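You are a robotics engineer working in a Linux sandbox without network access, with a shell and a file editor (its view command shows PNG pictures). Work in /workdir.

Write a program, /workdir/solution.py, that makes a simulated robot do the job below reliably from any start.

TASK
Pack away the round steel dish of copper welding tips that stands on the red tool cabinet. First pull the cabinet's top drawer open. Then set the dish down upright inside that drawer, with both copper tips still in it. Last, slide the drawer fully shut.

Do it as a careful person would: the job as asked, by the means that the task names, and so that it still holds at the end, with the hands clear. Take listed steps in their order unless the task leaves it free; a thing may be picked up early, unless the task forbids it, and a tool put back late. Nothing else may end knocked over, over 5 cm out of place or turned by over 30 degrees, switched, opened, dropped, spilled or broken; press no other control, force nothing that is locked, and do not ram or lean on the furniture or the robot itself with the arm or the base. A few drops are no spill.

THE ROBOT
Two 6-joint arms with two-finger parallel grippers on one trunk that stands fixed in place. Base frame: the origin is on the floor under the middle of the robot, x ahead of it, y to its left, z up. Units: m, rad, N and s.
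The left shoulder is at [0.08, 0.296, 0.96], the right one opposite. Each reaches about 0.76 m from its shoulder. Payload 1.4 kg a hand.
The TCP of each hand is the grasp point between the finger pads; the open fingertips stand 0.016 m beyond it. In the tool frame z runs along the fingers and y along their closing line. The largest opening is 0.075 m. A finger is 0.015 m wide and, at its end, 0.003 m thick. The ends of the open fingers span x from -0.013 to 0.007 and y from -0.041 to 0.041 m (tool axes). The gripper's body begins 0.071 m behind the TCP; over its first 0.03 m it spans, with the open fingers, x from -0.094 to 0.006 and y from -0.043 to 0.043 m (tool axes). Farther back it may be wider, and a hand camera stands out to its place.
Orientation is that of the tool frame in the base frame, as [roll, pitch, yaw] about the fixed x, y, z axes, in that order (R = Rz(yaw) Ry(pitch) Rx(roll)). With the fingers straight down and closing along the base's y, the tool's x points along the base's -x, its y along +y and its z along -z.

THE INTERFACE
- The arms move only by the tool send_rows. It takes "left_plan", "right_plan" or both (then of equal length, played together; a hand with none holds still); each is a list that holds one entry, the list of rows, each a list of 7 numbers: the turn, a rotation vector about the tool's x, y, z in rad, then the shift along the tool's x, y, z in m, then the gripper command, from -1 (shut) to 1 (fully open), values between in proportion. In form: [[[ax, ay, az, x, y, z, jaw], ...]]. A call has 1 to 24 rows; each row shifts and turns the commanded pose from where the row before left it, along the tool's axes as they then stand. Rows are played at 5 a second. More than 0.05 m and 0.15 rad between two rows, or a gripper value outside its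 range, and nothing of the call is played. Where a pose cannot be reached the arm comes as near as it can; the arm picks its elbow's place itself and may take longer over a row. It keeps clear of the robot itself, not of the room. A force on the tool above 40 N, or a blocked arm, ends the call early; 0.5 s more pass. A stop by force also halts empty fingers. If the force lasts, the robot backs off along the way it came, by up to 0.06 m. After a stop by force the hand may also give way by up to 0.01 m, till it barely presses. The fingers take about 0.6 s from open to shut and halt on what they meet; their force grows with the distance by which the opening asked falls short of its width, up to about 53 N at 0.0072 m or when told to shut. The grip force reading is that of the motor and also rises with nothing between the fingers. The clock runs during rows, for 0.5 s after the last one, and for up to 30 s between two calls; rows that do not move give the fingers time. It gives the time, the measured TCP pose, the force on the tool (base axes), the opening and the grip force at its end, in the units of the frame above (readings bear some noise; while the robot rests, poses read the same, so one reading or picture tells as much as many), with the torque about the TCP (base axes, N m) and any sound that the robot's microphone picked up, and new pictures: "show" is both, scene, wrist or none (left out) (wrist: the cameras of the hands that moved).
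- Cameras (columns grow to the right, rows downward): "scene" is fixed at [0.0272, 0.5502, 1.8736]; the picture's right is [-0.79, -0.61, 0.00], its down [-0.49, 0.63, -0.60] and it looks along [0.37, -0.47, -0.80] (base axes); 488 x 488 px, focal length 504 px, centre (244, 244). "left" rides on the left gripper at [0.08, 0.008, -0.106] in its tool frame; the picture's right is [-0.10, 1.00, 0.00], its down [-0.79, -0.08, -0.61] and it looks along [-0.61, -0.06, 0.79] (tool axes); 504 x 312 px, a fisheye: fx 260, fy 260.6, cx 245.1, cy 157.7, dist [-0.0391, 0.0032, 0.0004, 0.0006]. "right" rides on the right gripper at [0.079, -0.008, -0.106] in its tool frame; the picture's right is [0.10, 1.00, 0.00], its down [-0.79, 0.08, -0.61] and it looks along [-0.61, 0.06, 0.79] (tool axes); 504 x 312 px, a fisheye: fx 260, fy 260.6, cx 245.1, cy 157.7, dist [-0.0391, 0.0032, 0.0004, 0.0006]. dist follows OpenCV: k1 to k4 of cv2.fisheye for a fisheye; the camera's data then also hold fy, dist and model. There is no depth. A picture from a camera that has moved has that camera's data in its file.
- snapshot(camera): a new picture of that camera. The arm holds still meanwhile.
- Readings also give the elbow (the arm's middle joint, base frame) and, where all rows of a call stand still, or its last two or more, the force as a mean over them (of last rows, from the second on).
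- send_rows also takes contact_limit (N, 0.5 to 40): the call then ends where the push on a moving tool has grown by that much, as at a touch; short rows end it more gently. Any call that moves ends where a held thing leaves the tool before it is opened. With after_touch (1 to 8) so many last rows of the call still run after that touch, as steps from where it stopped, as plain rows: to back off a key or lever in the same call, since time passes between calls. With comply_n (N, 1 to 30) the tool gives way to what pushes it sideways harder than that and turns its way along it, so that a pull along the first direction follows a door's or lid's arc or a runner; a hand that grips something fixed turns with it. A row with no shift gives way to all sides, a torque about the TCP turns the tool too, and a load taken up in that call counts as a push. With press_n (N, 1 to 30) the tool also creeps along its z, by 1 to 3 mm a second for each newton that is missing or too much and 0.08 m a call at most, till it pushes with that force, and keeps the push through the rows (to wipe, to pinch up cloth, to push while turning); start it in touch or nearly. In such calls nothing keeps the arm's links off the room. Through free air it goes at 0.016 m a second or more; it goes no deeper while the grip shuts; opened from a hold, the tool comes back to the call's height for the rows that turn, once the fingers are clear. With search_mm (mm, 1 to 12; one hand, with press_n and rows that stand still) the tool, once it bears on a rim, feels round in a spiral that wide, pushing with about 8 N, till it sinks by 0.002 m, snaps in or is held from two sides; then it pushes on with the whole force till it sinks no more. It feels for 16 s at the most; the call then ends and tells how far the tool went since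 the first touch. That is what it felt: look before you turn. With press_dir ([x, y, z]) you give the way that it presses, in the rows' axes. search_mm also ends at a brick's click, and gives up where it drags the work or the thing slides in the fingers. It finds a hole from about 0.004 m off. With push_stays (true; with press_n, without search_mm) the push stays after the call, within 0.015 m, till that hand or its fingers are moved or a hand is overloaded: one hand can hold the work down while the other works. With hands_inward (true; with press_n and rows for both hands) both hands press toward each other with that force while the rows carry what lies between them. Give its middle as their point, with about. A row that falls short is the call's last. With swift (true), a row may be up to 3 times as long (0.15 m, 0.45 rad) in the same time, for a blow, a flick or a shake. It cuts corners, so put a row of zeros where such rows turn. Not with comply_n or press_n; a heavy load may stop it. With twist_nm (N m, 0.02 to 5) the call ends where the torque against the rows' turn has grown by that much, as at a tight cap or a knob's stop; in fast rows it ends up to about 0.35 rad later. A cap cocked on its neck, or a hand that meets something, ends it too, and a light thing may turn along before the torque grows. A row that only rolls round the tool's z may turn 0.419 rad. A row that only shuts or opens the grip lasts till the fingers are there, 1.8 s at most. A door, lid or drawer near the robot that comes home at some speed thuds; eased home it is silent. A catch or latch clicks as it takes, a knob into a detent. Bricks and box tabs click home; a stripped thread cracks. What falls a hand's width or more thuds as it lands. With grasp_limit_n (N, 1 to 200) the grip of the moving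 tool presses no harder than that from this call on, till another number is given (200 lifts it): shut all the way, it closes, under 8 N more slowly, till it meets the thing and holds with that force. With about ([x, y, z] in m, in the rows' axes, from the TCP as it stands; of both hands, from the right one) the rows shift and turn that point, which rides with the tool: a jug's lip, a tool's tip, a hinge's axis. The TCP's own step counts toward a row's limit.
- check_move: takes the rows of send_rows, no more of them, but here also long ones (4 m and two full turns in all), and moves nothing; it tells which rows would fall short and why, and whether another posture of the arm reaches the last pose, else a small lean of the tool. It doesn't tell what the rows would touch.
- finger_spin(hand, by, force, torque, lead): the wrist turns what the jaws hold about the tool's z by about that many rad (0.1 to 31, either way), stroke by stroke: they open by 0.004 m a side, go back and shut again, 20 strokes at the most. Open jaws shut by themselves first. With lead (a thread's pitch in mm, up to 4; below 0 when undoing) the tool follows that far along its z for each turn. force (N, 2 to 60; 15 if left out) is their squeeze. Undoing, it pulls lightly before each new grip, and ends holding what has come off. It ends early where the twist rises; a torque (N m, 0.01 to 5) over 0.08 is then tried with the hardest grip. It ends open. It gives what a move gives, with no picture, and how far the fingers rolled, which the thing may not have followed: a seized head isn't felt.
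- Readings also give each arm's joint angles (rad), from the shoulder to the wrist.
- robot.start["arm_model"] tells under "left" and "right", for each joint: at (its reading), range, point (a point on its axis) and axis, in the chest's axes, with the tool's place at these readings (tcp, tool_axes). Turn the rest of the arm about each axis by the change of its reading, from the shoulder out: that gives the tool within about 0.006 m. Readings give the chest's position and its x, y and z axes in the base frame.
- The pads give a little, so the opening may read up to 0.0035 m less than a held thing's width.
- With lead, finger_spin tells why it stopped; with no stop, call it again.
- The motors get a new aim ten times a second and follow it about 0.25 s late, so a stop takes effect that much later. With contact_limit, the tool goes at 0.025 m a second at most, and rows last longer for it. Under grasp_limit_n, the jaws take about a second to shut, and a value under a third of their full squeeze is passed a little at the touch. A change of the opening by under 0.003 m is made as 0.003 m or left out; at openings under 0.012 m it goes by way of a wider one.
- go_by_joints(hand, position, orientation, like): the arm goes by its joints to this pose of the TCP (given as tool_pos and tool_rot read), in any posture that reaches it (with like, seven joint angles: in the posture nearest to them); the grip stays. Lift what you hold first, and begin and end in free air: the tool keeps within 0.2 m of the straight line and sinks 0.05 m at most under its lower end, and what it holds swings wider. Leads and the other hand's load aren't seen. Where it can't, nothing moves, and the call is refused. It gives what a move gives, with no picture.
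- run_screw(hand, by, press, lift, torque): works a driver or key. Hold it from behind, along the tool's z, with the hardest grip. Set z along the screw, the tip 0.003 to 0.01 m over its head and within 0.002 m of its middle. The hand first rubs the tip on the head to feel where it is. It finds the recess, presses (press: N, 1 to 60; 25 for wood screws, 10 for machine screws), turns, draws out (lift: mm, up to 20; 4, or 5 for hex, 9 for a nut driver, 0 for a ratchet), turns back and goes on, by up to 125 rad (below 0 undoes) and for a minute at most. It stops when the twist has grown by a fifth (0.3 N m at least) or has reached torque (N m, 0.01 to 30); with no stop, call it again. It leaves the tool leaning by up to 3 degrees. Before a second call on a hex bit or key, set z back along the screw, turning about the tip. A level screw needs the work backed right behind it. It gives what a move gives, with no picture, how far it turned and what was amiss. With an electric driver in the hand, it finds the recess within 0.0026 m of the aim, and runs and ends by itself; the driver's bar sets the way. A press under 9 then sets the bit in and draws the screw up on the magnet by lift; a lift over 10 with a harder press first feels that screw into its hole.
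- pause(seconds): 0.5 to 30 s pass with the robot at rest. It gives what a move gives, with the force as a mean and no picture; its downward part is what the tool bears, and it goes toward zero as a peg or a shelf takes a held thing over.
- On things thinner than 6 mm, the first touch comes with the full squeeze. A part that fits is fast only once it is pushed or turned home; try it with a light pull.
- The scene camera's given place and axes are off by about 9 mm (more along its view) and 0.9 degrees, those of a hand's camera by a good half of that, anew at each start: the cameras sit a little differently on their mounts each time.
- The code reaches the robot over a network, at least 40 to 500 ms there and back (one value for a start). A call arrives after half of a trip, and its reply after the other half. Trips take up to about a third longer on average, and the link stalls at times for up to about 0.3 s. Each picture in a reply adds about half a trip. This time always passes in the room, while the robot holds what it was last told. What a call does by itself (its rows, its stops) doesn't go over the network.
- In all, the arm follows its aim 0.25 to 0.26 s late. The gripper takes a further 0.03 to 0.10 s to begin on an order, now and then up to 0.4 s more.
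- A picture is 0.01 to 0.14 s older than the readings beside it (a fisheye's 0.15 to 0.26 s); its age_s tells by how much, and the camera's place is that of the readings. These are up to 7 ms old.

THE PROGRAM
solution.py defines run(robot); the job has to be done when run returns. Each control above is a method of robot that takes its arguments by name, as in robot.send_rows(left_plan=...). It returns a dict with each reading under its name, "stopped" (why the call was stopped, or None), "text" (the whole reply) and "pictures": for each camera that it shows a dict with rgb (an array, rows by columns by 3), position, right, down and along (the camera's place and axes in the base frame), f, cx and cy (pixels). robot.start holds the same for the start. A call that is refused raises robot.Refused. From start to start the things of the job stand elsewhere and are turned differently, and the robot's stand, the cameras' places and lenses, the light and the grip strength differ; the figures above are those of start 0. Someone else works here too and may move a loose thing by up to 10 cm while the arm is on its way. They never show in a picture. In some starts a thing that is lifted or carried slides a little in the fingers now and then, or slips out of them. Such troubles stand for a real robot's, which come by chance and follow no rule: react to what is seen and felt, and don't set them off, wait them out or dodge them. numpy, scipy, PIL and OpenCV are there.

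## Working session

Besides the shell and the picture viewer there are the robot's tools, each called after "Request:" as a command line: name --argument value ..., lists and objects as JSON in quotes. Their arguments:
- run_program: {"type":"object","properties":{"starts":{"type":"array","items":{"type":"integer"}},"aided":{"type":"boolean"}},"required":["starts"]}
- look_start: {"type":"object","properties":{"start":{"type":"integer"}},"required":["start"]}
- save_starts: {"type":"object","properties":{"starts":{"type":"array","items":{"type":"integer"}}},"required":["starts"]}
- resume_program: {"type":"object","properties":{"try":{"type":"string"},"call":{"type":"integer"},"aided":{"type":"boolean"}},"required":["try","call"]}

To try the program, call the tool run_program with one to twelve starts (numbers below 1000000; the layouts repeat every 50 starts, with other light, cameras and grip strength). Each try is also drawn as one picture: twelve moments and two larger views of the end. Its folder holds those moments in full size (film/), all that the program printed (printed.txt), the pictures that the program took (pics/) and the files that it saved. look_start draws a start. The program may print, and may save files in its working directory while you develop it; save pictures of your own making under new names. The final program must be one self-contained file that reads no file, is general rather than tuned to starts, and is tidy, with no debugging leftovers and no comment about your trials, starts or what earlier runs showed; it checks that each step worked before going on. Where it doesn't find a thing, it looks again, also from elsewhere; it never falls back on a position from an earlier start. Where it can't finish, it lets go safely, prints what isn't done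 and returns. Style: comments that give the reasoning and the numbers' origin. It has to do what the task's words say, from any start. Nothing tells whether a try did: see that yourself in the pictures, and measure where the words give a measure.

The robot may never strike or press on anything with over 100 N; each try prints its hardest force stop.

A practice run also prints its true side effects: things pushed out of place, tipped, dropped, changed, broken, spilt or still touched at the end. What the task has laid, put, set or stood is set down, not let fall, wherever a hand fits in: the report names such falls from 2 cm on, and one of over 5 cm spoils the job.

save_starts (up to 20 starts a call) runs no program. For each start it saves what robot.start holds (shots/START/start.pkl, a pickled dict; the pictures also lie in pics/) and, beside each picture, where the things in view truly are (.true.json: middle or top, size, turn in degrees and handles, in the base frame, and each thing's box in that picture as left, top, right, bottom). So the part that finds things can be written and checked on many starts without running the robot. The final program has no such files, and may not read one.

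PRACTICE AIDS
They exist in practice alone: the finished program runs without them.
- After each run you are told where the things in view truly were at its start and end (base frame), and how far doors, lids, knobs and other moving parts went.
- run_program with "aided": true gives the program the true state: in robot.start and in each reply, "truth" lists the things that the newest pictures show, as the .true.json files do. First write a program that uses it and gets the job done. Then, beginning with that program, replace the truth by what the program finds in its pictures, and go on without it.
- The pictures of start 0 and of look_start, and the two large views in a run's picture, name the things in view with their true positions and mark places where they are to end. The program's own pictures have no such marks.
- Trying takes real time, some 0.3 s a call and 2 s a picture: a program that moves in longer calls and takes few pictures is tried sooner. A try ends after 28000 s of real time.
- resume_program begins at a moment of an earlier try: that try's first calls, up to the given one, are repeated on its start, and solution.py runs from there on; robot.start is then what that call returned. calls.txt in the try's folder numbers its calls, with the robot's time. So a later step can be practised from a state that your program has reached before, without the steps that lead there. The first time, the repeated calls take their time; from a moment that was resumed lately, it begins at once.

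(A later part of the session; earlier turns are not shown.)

```bash
cd /workdir && python3 sm.py 24
```

```text
== 024_start112 75 calls
 so0.001 so0.265 
 PICK left az142 flare21 slant12 roll1 
 PICK left az142 flare24 slant6 roll1 held(z36.1 f24.6 s9.1) held(z36.7 f24.8 s9.5) held(z37.9 f24.9 s10.4) held(z39.1 f24.7 s10.3) so0.001 Done
== 024_start120 69 calls
 so-0.004 so0.208 
 PICK left az98 flare21 slant-12 roll-1 
 PICK left az98 flare21 slant-12 roll-1 tips#8:1 l t62[held thing left the tool; the commanded po held(z38.7 f20.2 s-13.8) held(z42.5 f19.1 s-14.5) held(z44.4 f18.5 s-13.5) LOCFAIL#13 held(z42.7 f18.8 s-14.2) LOCFAIL#14 so-0.005 Done
== 024_start110 71 calls
 so-0.004 so0.265 
 PICK left az142 flare21 slant12 roll1 
 PICK left az142 flare24 slant6 roll1 held(z37.9 f19.3 s8.4) held(z38.0 f18.9 s7.9) held(z38.8 f19.4 s5.8) held(z39.9 f19.3 s6.1) so-0.004 Done
== 024_start102 76 calls
 so0.010 so0.265 
 PICK left az158 flare33 slant36 roll1 
 PICK left az150 flare42 slant24 roll1 l t52[held thing left the tool; the commanded po held(z38.0 f20.9 s25.2) held(z39.7 f20.8 s25.9) held(z42.0 f19.8 s25.5) held(z42.3 f20.0 s26.0) tips#14:1 so0.009 Done
== 024_start114 73 calls
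 so-0.001 so0.269 
 PICK left az150 flare39 slant24 roll1 
 PICK left az150 flare36 slant24 roll1 held(z37.0 f21.4 s25.0) held(z39.4 f21.3 s25.2) held(z40.9 f21.0 s26.0) held(z44.3 f20.5 s27.2) so-0.001 Done
== 024_start106 77 calls
 so-0.003 so0.278 
 PICK left az150 flare21 slant18 roll1 
 PICK left az105 flare21 slant-18 roll-1 tips#8:0 tips#9:1 held(z36.3 f20.2 s-21.5) held(z39.3 f19.2 s-20.6) held(z38.5 f19.4 s-21.3) LOCFAIL#13 held(z42.0 f18.8 s-20.1) LOCFAIL#14 tips#14:1 so-0.003 Done
== 024_start104 70 calls
 so0.007 so0.268 
 PICK left az150 flare42 slant30 roll1 
 PICK left az150 flare39 slant30 roll1 tips#9:1 held(z39.9 f21.5 s32.0) held(z41.3 f21.1 s31.9) held(z41.5 f21.0 s31.9) held(z43.2 f20.9 s32.0) so0.007 Done
== 024_start107 97 calls
 so0.012 so0.263 
 PICK right az-150 flare45 slant36 roll1 
 PICK right az-150 flare39 slant36 roll1 sup#10:0.39 held(z33.1 f11.6 s28.0) sup#11:0.34 sup#11:0.35 held(z23.3 f7.7 s36.6) sup#12:0.35 held(z22.3 f4.4 s42.2) sup#13:0.30 held(z22.3 f4.4 s42.2) tips#14:1 sup#15:0.35 so0.012 Done
```

```bash
cd /workdir && cat > lg.sh <<'E'
# sh lg.sh run from_t to_t : compact log
awk -v a=$2 -v b=$3 '/^   \./{t=substr($3,2)+0} t>=a&&t<=b' runs/$1*/log.txt | grep -v 'support 0.[01]\|support 0.2[0-7]' | sed 's/mount.*//; s/  */ /g; s/stopped in row [0-9]* ([a-z]* hand)://' | cut -c1-${4:-120}
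E
sh lg.sh 024_start107 70 108 | grep -v 'd \[0 0 0\]'; python3 vis.py 024_start107 4 0.7 6 9 10 11 12 13 14 15
```

```text
 . r t70 d [-39 6 28] at [ 22 -38 1002] F [25 -1 -2] w2.5 g50 sl 6 
fit_dish #10 [ 92 -3 1005] tilt [-26.5 -6.3] support 0.39
locate #10 right True 47 rot [-1.1 -1.1 1.1] pos [8 9 2] 
held r70.5 z33.1 az-149 flare11.6 twist-0.7 slant28.0 roll1
 . r t73 d [-174 -160 26] at [ -17 -59 1013] F [7 1 0] w2.3 g50 sl 1 
 . r t74 d [-135 -137 13] at [ -25 -63 1014] F [ 6 -1 1] w2.3 g50 sl 1 
 . r t75 d [-127 -133 12] at [ -26 -64 1013] F [-2 -1 -2] w2.3 g50 sl 1 
 . r t76 d [-126 -132 13] at [ -31 -67 1014] F [ 3 1 -2] w2.3 g49 sl 1 
 . r t77 d [-121 -129 12] at [ -38 -72 1015] F [7 0 1] w2.3 g50 sl 1 
 . r t78 d [-114 -124 12] at [ -41 -74 1014] F [7 0 1] w2.3 g50 sl 1 
fit_dish #11 [ 30 -35 1019] tilt [-20.2 -15. ] support 0.34
fit_dish #11 [ 26 -35 1021] tilt [-16.5 -14.6] support 0.35
locate #11 right True 45 rot [-1.5 -1.3 0.8] pos [ 9 10 2] 
held r74.2 z23.3 az-152 flare7.7 twist-1.9 slant36.6 roll1
 . r t81 d [-116 -121 -59] at [ -45 -75 1014] F [10 -1 2] w2.3 g50 sl 1 
 . r t82 d [-112 -119 -59] at [ -49 -78 1013] F [7 0 3] w2.3 g50 sl 1 
 . r t83 d [-107 -117 -58] at [ -52 -80 1012] F [ 1 1 -1] w2.3 g51 sl 1 
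 . r t84 d [-105 -115 -57] at [ -55 -82 1012] F [4 1 1] w2.3 g50 sl 1 
 . r t85 d [-102 -113 -56] at [ -59 -85 1011] F [-5 3 -3] w2.3 g50 sl 0 
 . r t86 d [ -97 -110 -56] at [ -62 -87 1011] F [5 0 3] w2.3 g50 sl 1 
fit_dish #12 [ 6 -49 1020] tilt [-15.4 -18.8] support 0.35
locate #12 right True 56 rot [-1.5 -1.7 1.4] pos [8 8 1] 
held r75.1 z22.3 az-152 flare4.4 twist-1.9 slant42.2 roll1
 . r t88 d [ -95 -107 -116] at [ -66 -92 1009] F [12 0 4] w2.3 g50 sl 1 
 . r t89 d [ -92 -104 -115] at [ -69 -94 1008] F [2 1 1] w2.3 g50 sl 0 
 . r t90 d [ -89 -102 -113] at [ -70 -95 1007] F [3 1 3] w2.3 g50 sl 0 
 . r t91 d [ -87 -101 -112] at [ -71 -95 1006] F [4 2 4] w2.3 g50 sl 0 
 . r t92 d [ -87 -101 -112] at [ -73 -97 1004] F [-2 3 2] w2.3 g50 sl 0 
 . r t93 d [ -84 -98 -110] at [ -82 -109 1003] F [-3 3 2] w2.3 g50 sl 1 
fit_dish #13 [ -15 -75 1017] tilt [-16.3 -20.1] support 0.29
fit_dish #13 [ -15 -75 1019] tilt [-12.9 -21.5] support 0.30
locate #13 right True 148 rot [-0.3 -1.6 1.6] pos [8 9 3] 
held r75.1 z22.3 az-152 flare4.4 twist-1.9 slant42.2 roll1
 . r t98 d [ 0 0 -65] at [ -82 -118 973] F [-2 2 8] w5.1 g50 sl 3 
 . r t102 d [-28 24 74] at [-132 -96 985] F [ 2 0 -1] w28.1 g0 sl 4 
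 . r t103 d [ 4 4 16] at [-129 -93 1001] F [-3 -1 -3] w28.1 g0 sl 5 
locate #14 right True 72 rot [-0.4 -2.2 1.2] pos [ 5 10 0] 
fit_dish #14 [ -38 -107 858] tilt [-0.8 -0.3] support 0.69
tips#14:1
```

View /workdir/pics/z.png

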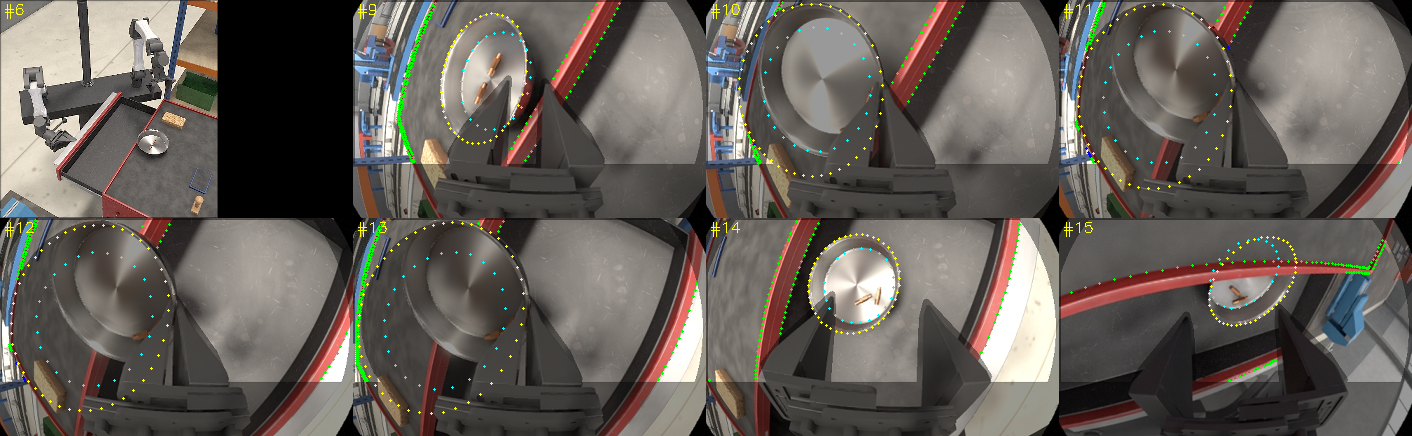

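```bash
cd /workdir && wc -l src/* && cat src/p1_base.py && cat src/p3_arm.py
```

```text
   24 src/e1.py
   18 src/e2.py
   13 src/e3.py
  117 src/p1_base.py
  344 src/p2_vision.py
  292 src/p3_arm.py
  385 src/p4_job.py
   61 src/p9_debug.py
   77 src/x_core.py
 1331 total
"""Pack the steel dish of copper tips away in the top drawer of the red tool cabinet.

The scene camera finds the cabinet and the dish. One hand pinches the drawer's pull from above
and below and draws it out. The hand that reaches the dish best pinches its wall, carries it low
over the drawer and sets it down by feel. Then the drawer is eased shut.

The hands lie up to 2 cm and 6 degrees from where they are read, so before each fine move the
hand's own camera measures its pose against the cabinet's edges.

Places are given in the cabinet's frame: the origin is on the floor under the middle of the shut
top pull, u runs into the cabinet, v along its front to the left, z up. Units: m, rad, N.
"""
import itertools

import cv2
import numpy as np
from scipy.optimize import least_squares
from scipy.spatial.transform import Rotation

U, V, UP = np.eye(3)

# The cabinet's build, measured by fitting boxes to its edges in pictures from many sides.
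FRONT, BACK, HALF_WIDTH = 0.033, 0.490, 0.339
MAT_Z, LIP_Z, LIP_WIDTH = 0.960, 0.966, 0.0077
PULL_FRONT, PULL_HALF_LENGTH = -0.002, 0.290
PULL_BOTTOM, PULL_TOP = 0.9005, 0.9237
PULL_Z = (PULL_BOTTOM + PULL_TOP) / 2
DRAWER_PITCH = 0.0935                       # from one pull to the next
PANEL_BACK, PANEL_HALF_WIDTH = 0.050, 0.315  # the drawer's red front panel
PANEL_BOTTOM, PANEL_TOP = 0.835, 0.926
DRAWER_FLOOR, DRAWER_HALF_WIDTH = 0.852, 0.300
SLOT_TOP = 0.930                            # upper edge of the hole that the drawer runs in
BLOCK_HEIGHT = 0.030                        # the cork sanding block that shares the mat

# The dish, measured the same way; heights count from the underside of its foot.
RIM_RADIUS, RIM_Z = 0.0735, 0.0405
BOWL_RADIUS, BOWL_Z = 0.060, 0.014
WALL_FLARE = np.radians(18)
TIP_RADIUS = 0.004

FULL_OPENING = 0.075


class Trouble(Exception):
    """A step cannot be finished; the message says why."""


def unit(vector):
    vector = np.asarray(vector, float)
    return vector / np.maximum(np.linalg.norm(vector, axis=-1, keepdims=True), 1e-12)


def turn(rotation_vector):
    return Rotation.from_rotvec(np.array(rotation_vector, float)).as_matrix()


def turn_of(rotation):
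    return Rotation.from_matrix(np.array(rotation)).as_rotvec()


def pose(rotation=np.eye(3), position=np.zeros(3)):
    """4x4 poses; like the helpers below it also takes whole stacks of them."""
    result = np.zeros(np.broadcast_shapes(np.shape(rotation)[:-2], np.shape(position)[:-1]) + (4, 4))
    result[..., :3, :3], result[..., :3, 3], result[..., 3, 3] = rotation, position, 1
    return result


def inverse(frame):
    back = np.swapaxes(frame[..., :3, :3], -1, -2)
    return pose(back, -(back @ frame[..., :3, 3:])[..., 0])


def shifted(frame, offset):
    return pose(position=offset) @ frame


def backed_off(tool, distance):
    """The tool drawn back along its fingers."""
    return tool @ pose(position=[0, 0, -distance])


def transform(frame, points):
    return np.asarray(points) @ np.swapaxes(frame[..., :3, :3], -1, -2) + frame[..., None, :3, 3]


def nudged(frame, change, pivot):
    """The frame turned about the pivot by change[:3], then shifted by change[3:]."""
    rotation = turn(change[..., :3])
    return pose(rotation, pivot - rotation @ pivot + change[..., 3:]) @ frame


def combinations(*choices):
    """Every combination of the choices, as one flat array for each."""
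    return [grid.ravel() for grid in np.meshgrid(*choices, indexing="ij")]


def ramp(value, low, high):
    return np.clip((value - low) / (high - low), 0, 1)


def ring(radius, height, count):
    """Points on a level circle, and the circle's direction at each."""
    angle = np.linspace(0, 2 * np.pi, count, endpoint=False)
    outward = np.c_[np.cos(angle), np.sin(angle), 0 * angle]
    return outward * radius + UP * height, np.cross(UP, outward)


def box(u, v, z):
    """An upright box as its lowest and highest corner."""
    return np.sort([u, v, z], axis=1).T


# The robot's cross beam and mast in the base frame, measured in the scene camera's pictures.
BEAM = box((-0.16, 0.16), (-0.43, 0.43), (0, 0.85))
MAST = box((-0.12, 0.03), (-0.05, 0.05), (0, 2))


# ---------------------------------------------------------------------------------------------
# Moving an arm
# ---------------------------------------------------------------------------------------------

# Link sizes and joint ranges, from robot.start["arm_model"]. The six joints are counted as: swing,
# shoulder, elbow (0 = stretched), wrist pitch, wrist yaw (0 = straight) and roll.
SHOULDER_OFFSET, UPPER_ARM, FOREARM, WRIST_LINK = 0.020, 0.264, 0.2522, 0.074
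FOREARM_CRANK = 0.2402
WRIST_IN_TOOL = np.array([-0.044, 0, -0.1665])
JOINT_LOW = np.array([-2.58, -1.535, 0, -1.535, -1.535, -2.059])
JOINT_HIGH = np.array([2.58, 2.059, 2.814, 1.535, 1.535, 2.059])


def slack(joints):
    """About how far (m) the tool could be off this posture before a joint meets its limit."""
    elbow = joints[..., 2]
    to_stretched = np.sign(elbow) * (UPPER_ARM + FOREARM) * (1 - np.cos(elbow / 2))
    to_limit = np.minimum(joints - JOINT_LOW, JOINT_HIGH - joints).min(-1)
    return np.minimum(to_stretched, 0.1 * to_limit)


def straight_path(start, end, count):
    share = np.linspace(0, 1, count + 1)[:, None]
    twist = turn_of(start[:3, :3].T @ end[:3, :3])
    return pose(start[:3, :3] @ turn(share * twist), start[:3, 3] + share * (end - start)[:3, 3])


def gripper_balls(opening):
    """Balls (x, y, z, radius in tool axes) that cover fingers, gripper body, motor and camera."""
    balls = [[-0.044, 0, -0.130, 0.036], [0.040, 0, -0.125, 0.010], [0.086, 0, -0.113, 0.020]]
    for side in (-1, 1):
        balls += [[x, side * (opening / 2 + y), z, radius] for x, y, z, radius in (
            (-0.003, 0.001, 0.010, 0.006), (-0.008, 0.002, -0.012, 0.009), (-0.010, 0.008, -0.045, 0.017),
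            (-0.042, 0.004, -0.046, 0.012))]
        balls += [[x, side * 0.030, -0.086, 0.022] for x in (-0.014, -0.074)]
    return np.array(balls)


class Arm:
    """One arm with its camera. Poses are true ones in the cabinet's frame, as far as known."""

    def __init__(self, robot, side):
        self.robot, self.side = robot, side
        self.cabinet = pose()           # the base frame stands in till the cabinet is found
        joint_points = np.array(robot.start["arm_model"][side]["point"]) + robot.start["chest position"]
        self.foot = np.r_[joint_points[0, :2], joint_points[1, 2]]
        self.jaw = 1.0
        self.error = np.zeros(6)        # turn and shift from the read pose to the true one
        self.take(robot.start)
        view = View(robot.start["pictures"][side])
        self.given_mount = inverse(self.read) @ view.pose
        self.finger_edges = []
        self.learn_mount(view)

    def take(self, reply):
        self.reply = reply
        rotation = Rotation.from_euler("xyz", reply[f"{self.side}_tool_rot"]).as_matrix()
        self.read = inverse(self.cabinet) @ pose(rotation, reply[f"{self.side}_tool_pos"])
        self.force = np.array(reply[f"{self.side}_contact_force"]) @ self.cabinet[:3, :3]
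        self.opening = reply[f"{self.side}_width"]

    def work_at(self, cabinet):
        self.cabinet = cabinet
        self.take(self.reply)

    @property
    def tool(self):
        return nudged(self.read, self.error, self.read[:3, 3])

    def joints(self, tool):
        """Closed-form inverse kinematics, elbow up. Out of reach shows as a negative elbow."""
        read = self.cabinet @ pose(turn(-self.error[:3]) @ tool[..., :3, :3], tool[..., :3, 3] - self.error[3:])
        x, z = read[..., :3, 0], read[..., :3, 2]
        wrist = read[..., :3, 3] + read[..., :3, :3] @ WRIST_IN_TOOL - self.foot
        out = unit(wrist * [1, 1, 0])
        link = (np.arctan2((z * out).sum(-1), z[..., 2]) + 0.6) % (2 * np.pi) - 0.6    # from straight up
        far = (wrist * out).sum(-1) - SHOULDER_OFFSET - WRIST_LINK * np.sin(link)
        high = wrist[..., 2] - WRIST_LINK * np.cos(link)
        cosine = (far ** 2 + high ** 2 - UPPER_ARM ** 2 - FOREARM ** 2) / (2 * UPPER_ARM * FOREARM)
        elbow = np.arccos(np.clip(cosine, -1, 1)) - np.arccosh(np.maximum(cosine, 1))
        shoulder = np.arctan2(far, high) - np.arctan2(FOREARM * np.sin(elbow), UPPER_ARM + FOREARM * np.cos(elbow))
        unrolled_x = np.cos(link)[..., None] * out - np.sin(link)[..., None] * UP
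        return np.stack([np.arctan2(out[..., 1], out[..., 0]), shoulder, elbow,
                         link - shoulder - elbow - FOREARM_CRANK,
                         np.arcsin(np.clip((z * np.cross(UP, out)).sum(-1), -1, 1)),
                         np.arctan2((x * np.cross(z, unrolled_x)).sum(-1), (x * unrolled_x).sum(-1))], -1)

    def skeleton(self, joints):
        """For a stack of postures: the tool poses, and centres and radii of balls on the links."""
        swing, shoulder, elbow, pitch, yaw, roll = joints.T[..., None]
        out = (np.cos(swing) * U + np.sin(swing) * V) @ self.cabinet[:3, :3]

        def leaning(angle):
            return np.sin(angle) * out + np.cos(angle) * UP

        link = shoulder + elbow + pitch + FOREARM_CRANK
        start = self.shoulder + SHOULDER_OFFSET * out
        bend = start + UPPER_ARM * leaning(shoulder)
        end = bend + FOREARM * leaning(shoulder + elbow)
        wrist = end + WRIST_LINK * leaning(link)
        unrolled_x = leaning(link + np.pi / 2)
        z = np.cos(yaw) * leaning(link) + np.sin(yaw) * np.cross(UP, out)
        x = np.cos(roll) * unrolled_x + np.sin(roll) * np.cross(z, unrolled_x)
        rotation = np.stack([x, np.cross(z, x), z], -1)
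        tool = pose(turn(self.error[:3]) @ rotation, wrist - rotation @ WRIST_IN_TOOL + self.error[3:])
        centres = [(start + bend) / 2, bend, (2 * bend + end) / 3, (bend + 2 * end) / 3, end, wrist,
                   wrist - 0.06 * unrolled_x]
        return tool, np.stack(centres, 1), np.array([0.045, 0.06, 0.06, 0.05, 0.042, 0.04, 0.04])

    @property
    def shoulder(self):
        return transform(inverse(self.cabinet), [self.foot])[0]

    def balls(self, joints, opening):
        tool, centres, radii = self.skeleton(joints)
        gripper = gripper_balls(opening)
        return np.concatenate([centres, transform(tool, gripper[:, :3])], 1), np.r_[radii, gripper[:, 3]]

    def play(self, path, **options):
        """Make the steps between the path's poses. False if the robot cut them short."""
        steps = inverse(path[:-1]) @ path[1:]
        moves = np.c_[turn_of(steps[:, :3, :3]), steps[:, :3, 3], np.full(len(steps), self.jaw)]
        # The robot shifts along the axes that it reads, not along the true ones.
        read_axes = turn(-self.error[:3]) @ path[:-1, :3, :3]
        moves[:, 3:6] = (np.diff(path[:, :3, 3], axis=0)[:, None] @ read_axes)[:, 0]
        for first in range(0, len(moves), 24):
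            self.take(self.robot.send_rows(**{f"{self.side}_plan": [moves[first:first + 24].tolist()]}, **options))
            if self.reply["stopped"]:
                return False
        return True

    def wait(self, rows=1, **options):
        return self.play(np.array([self.tool] * (rows + 1)), **options)

    def set_opening(self, opening, **options):
        self.jaw = float(np.clip(2 * opening / FULL_OPENING - 1, -1, 1))
        return self.wait(**options)

    def line(self, target, step=0.015, **options):
        """Go straight to the target, by at most `step` a row (5 rows a second)."""
        move = inverse(self.tool) @ target
        length = max(np.linalg.norm(move[:3, 3]), 0.25 * np.linalg.norm(turn_of(move[:3, :3])))
        return self.play(straight_path(self.tool, target, int(length / step) + 1), **options)

    def settle(self, target, tolerance, step=0.015):
        """Joint friction leaves the tool up to 2 cm short: send what is missing till it is there."""
        for _ in range(6):
            if np.linalg.norm((target - self.tool)[:3, 3]) < tolerance:
                return True
            if np.linalg.norm(self.force) > 22 or not self.line(target, step):       # more than friction
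                return False
        return np.linalg.norm((target - self.tool)[:3, 3]) < 3 * tolerance

    def swing(self, postures):
        """Go through the postures joint by joint, at up to 0.035 m and 0.13 rad a row."""
        postures = [self.joints(self.tool), *postures]
        fine = self.skeleton(np.vstack([np.linspace(a, b, 300) for a, b in zip(postures, postures[1:])]))[0]
        steps = inverse(fine[:-1]) @ fine[1:]
        rows = np.r_[0, np.cumsum(np.maximum(np.linalg.norm(steps[:, :3, 3], axis=1) / 0.035,
                                             np.linalg.norm(turn_of(steps[:, :3, :3]), axis=1) / 0.12))]
        return self.play(fine[np.searchsorted(rows, np.linspace(0, rows[-1], int(rows[-1]) + 2))])

    def learn_mount(self, view):
        """The fingers stay put in the picture while the background changes, so pictures add up."""
        self.finger_edges.append(view.edge_directions())
        self.mount = fit_camera_mount(view, np.mean(self.finger_edges, axis=0), self.given_mount)

    def snapshot(self):
        """A picture from this hand, posed in the cabinet's frame and with the gripper left out."""
        self.wait()         # the picture is up to 0.26 s old: the arm must have been still that long
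        view = View(self.robot.snapshot(camera=self.side)["pictures"][self.side])
        if self.opening > FULL_OPENING - 0.001:
            self.learn_mount(view)
        view.pose = self.tool @ self.mount
        hide_gripper(view, self.tool, self.opening)
        return view

    def locate(self, view, opened):
        """Correct the hand's pose by the cabinet's edges in its picture. False if too few show."""
        if fit_to_cabinet(view, opened, self.tool[:3, 3], np.r_[[0.04] * 3, [0.012] * 3], [40, 25, 12, 6, 3]) < 30:
            view.pose = self.tool @ self.mount
            return False
        tool = view.pose @ inverse(self.mount)
        self.error = np.r_[turn_of(tool[:3, :3] @ self.read[:3, :3].T), (tool - self.read)[:3, 3]]
        return True


# ---------------------------------------------------------------------------------------------
# Planning
# ---------------------------------------------------------------------------------------------

def box_distance(points, boxes):
    """Distance from each point to the nearest box; negative inside."""
    beyond = np.maximum(boxes[:, 0] - points[..., None, :], points[..., None, :] - boxes[:, 1])
    return (np.linalg.norm(np.maximum(beyond, 0), axis=-1) + np.minimum(beyond.max(-1), 0)).min(-1)


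class Room:
    """What the arms have to keep clear of."""

    def __init__(self, cabinet, arms):
        self.cabinet, self.arms = cabinet, arms
        self.opened = 0.0
        self.loose = {}         # boxes round the loose things, by name

    def boxes(self, opened, without):
        width = (-PANEL_HALF_WIDTH, PANEL_HALF_WIDTH)
        out = (FRONT - opened, FRONT)
        boxes = [box((FRONT, BACK), (-0.42, 0.42), (0, MAT_Z)),     # with room for its side handle
                 box((FRONT, FRONT + LIP_WIDTH), (-HALF_WIDTH, HALF_WIDTH), (0, LIP_Z)),
                 box((PULL_FRONT, FRONT), width, (0, PULL_TOP - DRAWER_PITCH)),
                 box(out, width, (PANEL_BOTTOM, DRAWER_FLOOR)),
                 box((FRONT, PANEL_BACK), width, (PANEL_BOTTOM, PANEL_TOP)) - opened * U]
        for side in (-1, 1):
            boxes += [box(out, (side * DRAWER_HALF_WIDTH, side * PANEL_HALF_WIDTH), (PANEL_BOTTOM, PANEL_TOP)),
                      box((-0.02, 1), (side * 0.47, side * 2), (0, 2))]     # other furniture stands alongside
        named = {"pull": box((PULL_FRONT, FRONT), width, (PULL_BOTTOM, PULL_TOP)) - opened * U, **self.loose}
        return np.array(boxes + [outline for name, outline in named.items() if name != without])

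    def gaps(self, arm, joints, opening=FULL_OPENING, opened=None, without=None):
        """For each posture and each ball of the arm, the distance to the nearest other thing."""
        centres, radii = arm.balls(joints, opening)
        distance = np.minimum(box_distance(centres, self.boxes(self.opened if opened is None else opened, without)),
                              box_distance(transform(self.cabinet, centres), np.array([BEAM, MAST])))
        for other in self.arms:
            if other is not arm:
                others, other_radii = other.balls(other.joints(other.tool)[None], FULL_OPENING)
                apart = np.linalg.norm(centres[:, :, None] - others[0], axis=-1) - other_radii
                distance = np.minimum(distance, apart.min(-1) - 0.02)       # either pose may be off
        return distance - radii

    def strain(self, arm, tools, ease=0.025, **setting):
        """How poor each tool pose is: 0 if `ease` within reach and 4 cm clear of everything, and
        infinite if out of reach or in contact."""
        joints = arm.joints(tools)
        spare = slack(joints)
        cost = np.where(spare > 0.004, 4 * (1 - ramp(spare, 0, ease)) ** 2, np.inf)
        reached = np.isfinite(cost)
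        if reached.any():
            gaps = self.gaps(arm, joints[reached], **setting)
            cost[reached] += np.where(gaps.min(1) > 0, ((1 - ramp(gaps, 0, 0.04)) ** 3).sum(1), np.inf)
        return cost

    def travel(self, arm, target):
        """Move an empty hand to the target by the shortest way that keeps 4 cm from everything,
        or as much as the two ends leave: directly or by way of one other posture."""
        start, end = arm.joints(arm.tool), arm.joints(target)
        random = np.random.default_rng(0)
        detours = random.normal(size=(400, 6)) * random.uniform(0, 0.6, (400, 1))
        vias = np.clip(start + (end - start) * random.uniform(size=(400, 1)) + detours, JOINT_LOW + 0.15, JOINT_HIGH - 0.15)
        vias[0] = (start + end) / 2
        ways = np.concatenate([np.linspace(start, vias, 16), np.linspace(vias, end, 16)])
        gaps = np.array([self.gaps(arm, postures).min(1) for postures in ways])
        length = np.linalg.norm(vias - start, axis=1) + np.linalg.norm(end - vias, axis=1)
        best = np.argmin(length * (1 + 5 * (np.maximum(1 - gaps / 0.04, 0) ** 2).mean(0))
                         - 100 * np.minimum(gaps.min(0), 0.04))
        if gaps[:, best].min() < min(0.01, gaps[0, 0], gaps[-1, 0]) - 0.003:
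            raise Trouble(f"the {arm.side} arm has no free way")
        if not arm.swing([vias[best], end]):
            raise Trouble(f"the {arm.side} arm met something on its way")

    def free_travel(self):
        """How far the drawer can come out before its front meets the robot's own beam."""
        pulls = np.arange(0, 0.375, 0.002)
        front = level_grid(FRONT - pulls, np.linspace(-PANEL_HALF_WIDTH, PANEL_HALF_WIDTH, 64), PANEL_BOTTOM)
        blocked = box_distance(transform(self.cabinet, front), BEAM[None]).min(1) < 0
        return pulls[blocked.argmax()] if blocked.any() else pulls[-1]


def axes_from(fingers, closing):
    closing = unit(closing - fingers * (fingers * closing).sum(-1, keepdims=True))
    return np.stack([np.cross(closing, fingers), closing, fingers], -1)


def wall_grips(azimuth, slant, roll, lean):
    """Tool poses, in the dish's frame, that pinch its wall at that azimuth. `slant` swings the
    fingers along the wall, `lean` lays them flatter than the wall, `roll` picks the camera's side."""
    outward = np.c_[np.cos(azimuth), np.sin(azimuth), 0 * azimuth]
    flare, slant = (WALL_FLARE + lean)[:, None], slant[:, None]
    down = -np.sin(flare) * outward - np.cos(flare) * UP
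    normal = np.cos(flare) * outward - np.sin(flare) * UP
    fingers = np.cos(slant) * down + np.sin(slant) * np.cross(UP, outward)
    # The fingertips end just over the copper tips' height; a leaning pinch rides up as it shuts.
    return pose(axes_from(fingers, roll[:, None] * normal), 0.0685 * outward + (0.035 - 0.005 * lean[:, None]) * UP)



def hovering(tool):
    """From a pose on the dish's wall to one where even wide open fingers are clear over its rim."""
    return shifted(backed_off(tool, 0.06), 0.07 * (1 + tool[..., 2, 2, None]) * UP + 0.012 * UP)
```

```bash
cd /workdir && sed -n 1,420p src/p4_job.py
```

```text
# ---------------------------------------------------------------------------------------------
# The job
# ---------------------------------------------------------------------------------------------

WANTED_TRAVEL = 0.27        # leaves 5 cm before and behind the dish
LEAST_TRAVEL = 0.185        # the panel, the dish and 1 cm before and behind it
BEAM_MARGIN = 0.018         # three times the doubt in the drawer's free travel
PULL_GRIP_DEPTH = 0.004     # of the TCP; leaves the fingertips 13 mm short of the drawer's front
PINCH_OPENING = 0.028       # round the dish's wall: wider, and the lower fingertip meets the lip
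CARRY_Z = MAT_Z + BLOCK_HEIGHT + 0.003      # of the dish's foot: just over the lip and the block
LEAST_SUPPORT = 0.34        # the dish's edges score 0.4 to 0.6, other things' up to 0.3


def distance(first, second):
    return np.linalg.norm((first - second)[:3, 3])


def holds_pull(arm):
    return 0.018 < arm.opening < 0.033      # it is 0.023 high, more if taken askew


def holds_dish(arm):
    return 0.002 < arm.opening < 0.014      # its rolled rim is 0.006 thick


class Job:
    def __init__(self, robot):
        self.robot = robot
        self.arms = [Arm(robot, side) for side in ("left", "right")]
        self.scene_pose = View(robot.start["pictures"]["scene"]).pose
        self.room = None
        self.puller = None      # the arm that holds the drawer's pull
        self.dish = None        # its pose where it was last seen standing
        self.tips_seen = 0      # in the dish, in that same picture
        self.shut_reading = 0   # what seen_opening makes of the shut drawer
        self.viewpoints = itertools.cycle([None] + [[0.17, v, MAT_Z] for v in (0, 0.15, -0.15)] + [[-0.08, 0, DRAWER_FLOOR]])

    # --- looking ---

    def scene(self):
        view = View(self.robot.snapshot(camera="scene")["pictures"]["scene"])
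        view.pose = self.scene_pose
        return view

    def views_of_room(self):
        """The scene camera's view, then those of the hands, raised and panned from side to side."""
        yield View(self.robot.start["pictures"]["scene"])
        for swing, arm in itertools.product((0, 0.6, -0.6), self.arms):
            arm.swing([[heading, -0.3, 1.15, 1.35, 0, 0] for heading in (arm.joints(arm.tool)[0], swing)])
            yield self.scene()
            yield arm.snapshot()

    def survey(self):
        for view in self.views_of_room():
            cabinet = find_cabinet(view)
            if cabinet is not None:
                break
        else:
            raise Trouble("the red tool cabinet is nowhere to be seen")
        if view.fisheye is None:
            # The camera's own error shifts the beam in the picture, and the nearer cabinet by 0.8 of that.
            cabinet = shifted(cabinet, -0.8 * beam_offset(view, cabinet) * U)
            self.scene_pose = view.pose
        else:
            self.scene_pose = inverse(cabinet) @ self.scene_pose
            view = self.scene()
        for arm in self.arms:
            arm.work_at(cabinet)
        self.room = Room(cabinet, self.arms)
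        self.shut_reading = seen_opening(view)
        self.spot_things(view)

    def spot_things(self, view, looseness=0.2):
        """Search the mat and the open drawer for the block and the standing dish. `looseness`
        scales how far the view's own tilt and height may be off."""
        for patch in orange_patches(view, [0.2, 0, MAT_Z + BLOCK_HEIGHT], (0.32, 0.64), 0.004):
            if 0.004 < len(patch) * 0.004 ** 2 < 0.013:      # its top is 0.007 square metres
                self.room.loose["block"] = np.array([patch.min(0) - BLOCK_HEIGHT * UP, patch.max(0)])
        guesses = [seek_dish(view, (FRONT + 0.01, BACK - 0.05), (-0.29, 0.29), MAT_Z)]
        if self.room.opened > 0.1:
            guesses.append(seek_dish(view, (PANEL_BACK + 0.06 - self.room.opened, FRONT), (-0.24, 0.24), DRAWER_FLOOR))
        doubt = [0.02 * looseness, 0.02 * looseness, 0.001, 0.004, 0.004, 0.003 * looseness]
        dish, support = max((fit_dish(view, guess, doubt) for guess in guesses), key=lambda fit: fit[1])
        self.tips_seen = 0
        if support > LEAST_SUPPORT:
            self.dish = pose(position=dish[:3, 3])
            self.room.loose["dish"] = box((-RIM_RADIUS, RIM_RADIUS), (-RIM_RADIUS, RIM_RADIUS), (0, RIM_Z)) + dish[:3, 3]
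        else:
            self.dish = None        # it may be anywhere, so the hands keep over the whole mat
            self.room.loose["dish"] = box((FRONT, BACK), (-HALF_WIDTH, HALF_WIDTH), (MAT_Z, MAT_Z + RIM_Z))

    def look(self, arm):
        view = arm.snapshot()
        self.spot_things(view, 1 if arm.locate(view, self.room.opened) else 3)
        if self.dish is not None:
            self.tips_seen = count_tips(view, self.dish)

    def look_at(self, point, side):
        """Point a hand at the point from 0.16 m, which puts it in the clear part of its camera's
        picture. It looks down aslant from about that side: from straight above, steel glares."""
        zenith, azimuth, roll = (np.radians(angles)[:, None] for angles in combinations(
            range(20, 66, 15), range(0, 360, 15), range(0, 360, 30)))
        axes = turn(azimuth * UP) @ turn((np.pi - zenith) * V) @ turn(roll * UP)
        tools = backed_off(pose(axes, point), 0.16)
        costs = []
        for arm in self.arms:
            to_camera = unit((tools @ arm.mount)[:, :3, 3] - point)
            costs.append(self.room.strain(arm, tools) + 5 * (arm is self.puller)
                         + 60 * (to_camera[:, 2] - 0.72) ** 2 - 3 * to_camera @ side)
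        if np.isfinite(np.min(costs)):
            arm, best = np.unravel_index(np.argmin(costs), np.shape(costs))
            self.move(self.arms[arm], tools[best])
            self.look(self.arms[arm])

    def find_dish(self):
        """Take the viewpoints in turn, so that one that misleads is not asked twice running."""
        for point in itertools.islice(self.viewpoints, 6):
            if point is None:
                self.park()
                self.spot_things(self.scene())
            else:
                self.look_at(point, -U)
            if self.dish is not None:
                return
        raise Trouble("the dish is nowhere to be seen standing upright")

    # --- getting about ---

    def move(self, arm, target):
        if arm is self.puller:
            self.leave_pull()
        arm.jaw = 1
        self.room.travel(arm, target)

    def park(self):
        """Fold the free arms up over their shoulders, out of the drawer's way and the scene camera's."""
        watched = level_grid(np.linspace(-0.2, 0.25, 5), np.linspace(-0.2, 0.2, 5), MAT_Z).reshape(-1, 3)
        eye = self.scene_pose[:3, 3]
        for arm in self.arms:
            if arm is self.puller:
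                continue
            now = arm.joints(arm.tool)
            postures = np.array([[swing, -0.3, 1.65, 0.8, 0, np.clip(now[5], -1.7, 1.7)] for swing in np.linspace(-1.5, 1.5, 31)])
            centres, radii = arm.balls(postures, FULL_OPENING)
            off_sight = np.linalg.norm(np.cross(centres[:, :, None] - eye, unit(watched - eye)), axis=-1)
            hidden = (off_sight < radii[:, None]).any(1).mean(1)
            tools = arm.skeleton(postures)[0]
            cost = np.minimum(self.room.strain(arm, tools), 100) + 10 * hidden + 0.3 * np.abs(postures[:, 0] - now[0])
            self.move(arm, tools[cost.argmin()])

    # --- the drawer ---

    def plan_pull(self, goal):
        """The arm and the level grip on the pull with which the whole stroke goes most easily."""
        v, yaw, dip, roll = combinations(np.linspace(-0.24, 0.24, 17), np.radians(np.arange(-30, 31, 10)),
                                         np.radians([0, 8]), [-1, 1])
        fingers = np.c_[np.cos(dip) * np.cos(yaw), np.cos(dip) * np.sin(yaw), -np.sin(dip)]
        grips = pose(axes_from(fingers, roll[:, None] * UP), PULL_GRIP_DEPTH * U + v[:, None] * V + PULL_Z * UP)
        costs = []
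        for arm in self.arms:
            cost = 3 * yaw ** 2 + 2 * dip + 4 * v ** 2
            for opened, back in itertools.product(np.linspace(self.room.opened, goal, 3), (0, 0.05)):
                tools = backed_off(shifted(grips, -opened * U), back)
                cost = cost + self.room.strain(arm, tools, opened=opened, without="pull")
            costs.append(cost)
        if not np.isfinite(np.min(costs)):
            raise Trouble("neither hand reaches the drawer's pull over its stroke")
        arm, best = np.unravel_index(np.argmin(costs), np.shape(costs))
        return self.arms[arm], shifted(grips[best], -self.room.opened * U)

    def take_pull(self, goal):
        arm, grip = self.plan_pull(goal)
        self.move(arm, backed_off(grip, 0.075 if self.room.opened < 0.1 else 0.05))
        for _ in range(3):
            if arm.locate(arm.snapshot(), self.room.opened):
                arm.settle(backed_off(grip, 0.04), 0.006)
                arm.locate(arm.snapshot(), self.room.opened)
                arm.settle(grip, 0.004, step=0.005)
                arm.set_opening(0)
                if holds_pull(arm):
                    self.puller = arm
                    return
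                arm.set_opening(FULL_OPENING)
            arm.line(backed_off(grip, 0.05))
        raise Trouble("the fingers do not get hold of the drawer's pull")

    def leave_pull(self):
        arm, self.puller = self.puller, None
        arm.set_opening(FULL_OPENING)
        arm.settle(backed_off(arm.tool, 0.05), 0.008)

    def slide_drawer(self, goal, step, **options):
        arm = self.puller
        shut_at = arm.tool[0, 3] + self.room.opened
        arm.line(shifted(arm.tool, (self.room.opened - goal) * U), step, **options)
        self.room.opened = shut_at - arm.tool[0, 3]

    def open_drawer(self):
        self.survey()
        goal = min(WANTED_TRAVEL, self.room.free_travel() - BEAM_MARGIN)
        if goal < LEAST_TRAVEL:
            raise Trouble(f"the robot's own beam lets the drawer out by {self.room.free_travel():.2f} m only, too little for the dish")
        self.park()
        for _ in range(3):
            self.take_pull(goal)
            self.slide_drawer(goal - 0.02, 0.01)
            self.slide_drawer(goal, 0.003, contact_limit=15)
            seen = seen_opening(self.scene()) - self.shut_reading
            if not holds_pull(self.puller):
                self.room.opened = seen
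                self.leave_pull()
            if self.room.opened > LEAST_TRAVEL:
                return
            if self.puller:
                self.leave_pull()
        raise Trouble("the drawer does not come out far enough")

    def shut_drawer(self):
        for _ in range(3):
            self.park()
            if self.puller is None:
                self.take_pull(0)
            if self.room.opened > 0.02:
                self.slide_drawer(0.015, 0.01)
            self.slide_drawer(-0.015, 0.0015, contact_limit=15)
            clicked = "click" in self.puller.reply["text"]
            self.leave_pull()
            self.park()
            self.room.opened = seen_opening(self.scene()) - self.shut_reading
            if self.room.opened < (0.008 if clicked else 0.003):
                return
        raise Trouble("the drawer does not go home")

    # --- the dish ---

    def plan_set_down(self, arm, grip, pick):
        """The cost and the dish pose of the easiest place in the drawer for this grip."""
        v, yaw = combinations(np.linspace(-0.16, 0.16, 9), np.radians(np.arange(0, 360, 10)))
        middle = (PANEL_BACK - self.room.opened + FRONT) / 2
        dishes = pose(turn(yaw[:, None] * UP), middle * U + v[:, None] * V + DRAWER_FLOOR * UP)
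        tools = dishes @ grip
        cost = (2 * self.room.strain(arm, tools, opening=0.02, without="dish")
                + self.room.strain(arm, backed_off(tools, 0.04), opening=0.02, without="dish")
                + self.room.strain(arm, shifted(tools, (CARRY_Z - DRAWER_FLOOR) * UP), opening=0, without="dish")
                + 0.3 * ((arm.joints(tools) - arm.joints(pick))[:, 4:] ** 2).sum(1) + 3 * v ** 2)
        return cost.min(), dishes[cost.argmin()]

    def plan_pick(self, arms):
        """The arm that serves best, and its pose on the dish before and after the fingers shut.

        Slant and lean both add reach. Lean tilts the dish, and from 15 degrees on the tips slide
        about, so it comes last."""
        azimuth, slant, roll, lean = combinations(np.radians(np.arange(0, 360, 7.5)), np.radians(np.arange(-36, 37, 6)),
                                                  [-1, 1], np.radians(np.arange(0, 43, 3)))
        approaches, grips = wall_grips(azimuth, slant, roll, lean), wall_grips(azimuth, slant, roll, 0 * lean)
        tools = self.dish @ approaches
        plans = []
        for arm in arms:
            cost = (self.room.strain(arm, tools, ease=0.012, opening=PINCH_OPENING, without="dish")
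                    + 6 * slant ** 2 + 5 * lean + 40 * lean ** 2 + (arm is self.puller)
                    + 0.1 * np.abs(arm.joints(tools) - arm.joints(arm.tool))[:, 4:].sum(1))
            for side in (-1, 1):
                for best in np.argsort(np.where(roll == side, cost, np.inf))[:12]:
                    total = (cost[best] + self.plan_set_down(arm, grips[best], tools[best])[0]
                             + self.room.strain(arm, hovering(tools[[best]]), without="dish")[0] / 2)
                    plans.append((total, arm, approaches[best], grips[best]))
        total, *plan = min(plans, key=lambda plan: plan[0])
        if not np.isfinite(total):
            raise Trouble("the dish stands out of both hands' reach")
        return plan

    def dish_stays(self, arm, allowed):
        expected = self.dish
        self.look(arm)
        return self.dish is not None and distance(self.dish, expected) < allowed

    def take_dish(self, arm, approach):
        """Close in on the dish, looking anew at each stage, and pinch its wall. Gives the grip, or
        None if the dish has been moved or is missed."""
        self.move(arm, hovering(self.dish @ approach))
        if not self.dish_stays(arm, 0.05):
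            return None
        _, approach, grip = self.plan_pick([arm])       # only now is the hand's true reach known
        self.move(arm, hovering(self.dish @ approach))
        for gap, tolerance in ((0.035, 0.005), (0, 0.003)):
            if not self.dish_stays(arm, 0.02):
                return None
            arm.set_opening(PINCH_OPENING)
            arm.settle(backed_off(self.dish @ approach, gap), tolerance, step=0.008)
        # Shut at once, the fingers would jolt the tips over: take the gripper's smallest steps.
        for opening in np.arange(7, -1, -1) * 0.0031:
            arm.set_opening(opening)
        return grip if holds_dish(arm) else None

    def seen_grip(self, arm, grip):
        """The hand's pose on the dish as its camera sees it now; also corrects the hand's own pose."""
        view = arm.snapshot()
        for looseness in (1, 2.5):
            doubt = looseness * np.array([0.1, 0.1, 0.1, 0.004, 0.004, 0.004])
            dish, support = fit_dish(view, arm.tool @ inverse(grip), doubt, arm.tool[:3, 3])
            if support > LEAST_SUPPORT:
                grip = inverse(dish) @ arm.tool
                break
        view.hide(transform(arm.tool @ inverse(grip), ring(RIM_RADIUS, RIM_Z, 24)[0]), 4)
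        arm.locate(view, self.room.opened)
        return grip

    def carry_dish(self, arm, grip):
        """Lift the dish, carry it level over the drawer and lower it, looking at each stop whether
        it has slid in the fingers. Ends early if it has left them."""
        # The stretched arm sags by up to 5 cm under the load, so its aim has to reach that much higher.
        inward = unit((arm.shoulder - arm.tool[:3, 3]) * [1, 1, 0]) * np.arange(0, 0.08, 0.005)[:, None]
        lifted = shifted(arm.tool, (CARRY_Z + grip[2, 3] - arm.tool[2, 3]) * UP + inward)
        arm.settle(lifted[np.argmax(slack(arm.joints(shifted(lifted, 0.05 * UP))) > 0.003)], 0.008)
        if not holds_dish(arm):
            return
        grip = self.seen_grip(arm, grip)
        place = self.plan_set_down(arm, grip, arm.tool)[1]
        for height in (CARRY_Z - DRAWER_FLOOR, 0.08, 0.02):
            arm.settle(shifted(place, height * UP) @ grip, 0.008)
            if not holds_dish(arm):
                return
            grip = self.seen_grip(arm, grip)
        self.touch_down(arm, (place @ grip)[2, 3])

    @staticmethod
    def touch_down(arm, height):
        """Sink in small steps till the hand is just under that height or the floor holds it up."""
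        aim = arm.tool[2, 3]
        while arm.tool[2, 3] > height - 0.003 and arm.tool[2, 3] - aim < 0.025 and arm.force[2] < 10 and holds_dish(arm):
            step = max((arm.tool[2, 3] - height) / 2, 0.004)
            arm.line(shifted(arm.tool, -step * UP), 0.005)
            aim -= step

    @staticmethod
    def leave_dish(arm):
        if arm.opening < PINCH_OPENING:
            arm.set_opening(PINCH_OPENING)
        arm.settle(hovering(arm.tool), 0.012)

    def stow_dish(self):
        for _ in range(10):
            if self.dish is None:
                self.find_dish()
            if self.dish[2, 3] < PANEL_TOP:
                self.check_tips()
                return
            arm, approach, _ = self.plan_pick(self.arms)
            grip = self.take_dish(arm, approach)
            if grip is not None:
                self.carry_dish(arm, grip)
            if arm.jaw < 1:
                self.leave_dish(arm)
                arm.set_opening(FULL_OPENING)
                self.look(arm)
        raise Trouble("the dish keeps getting away")

    def check_tips(self):
        """Glare or the near wall can hide a tip, so look from other sides before giving it up."""
        place = self.dish[:3, 3]
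        for side in (U, -V, V):
            if self.tips_seen < 2:
                self.look_at(place, side)
        if self.tips_seen < 2:
            raise Trouble("fewer than two copper tips show in the dish")

    def let_go(self):
        """Leave everything standing safely, with the hands clear."""
        if self.puller is not None:
            self.leave_pull()


def run(robot):
    job = Job(robot)
    steps = [("pull the top drawer open", job.open_drawer),
             ("set the dish down in it with both tips", job.stow_dish),
             ("slide the drawer shut", job.shut_drawer)]
    try:
        while steps:
            steps[0][1]()
            steps.pop(0)
        print("Done: the dish stands in the shut top drawer with both tips in it.")
    except (Trouble, robot.Refused) as trouble:
        job.let_go()
        print(f"Not done: {'; '.join(name for name, _ in steps)} ({trouble}).")
```

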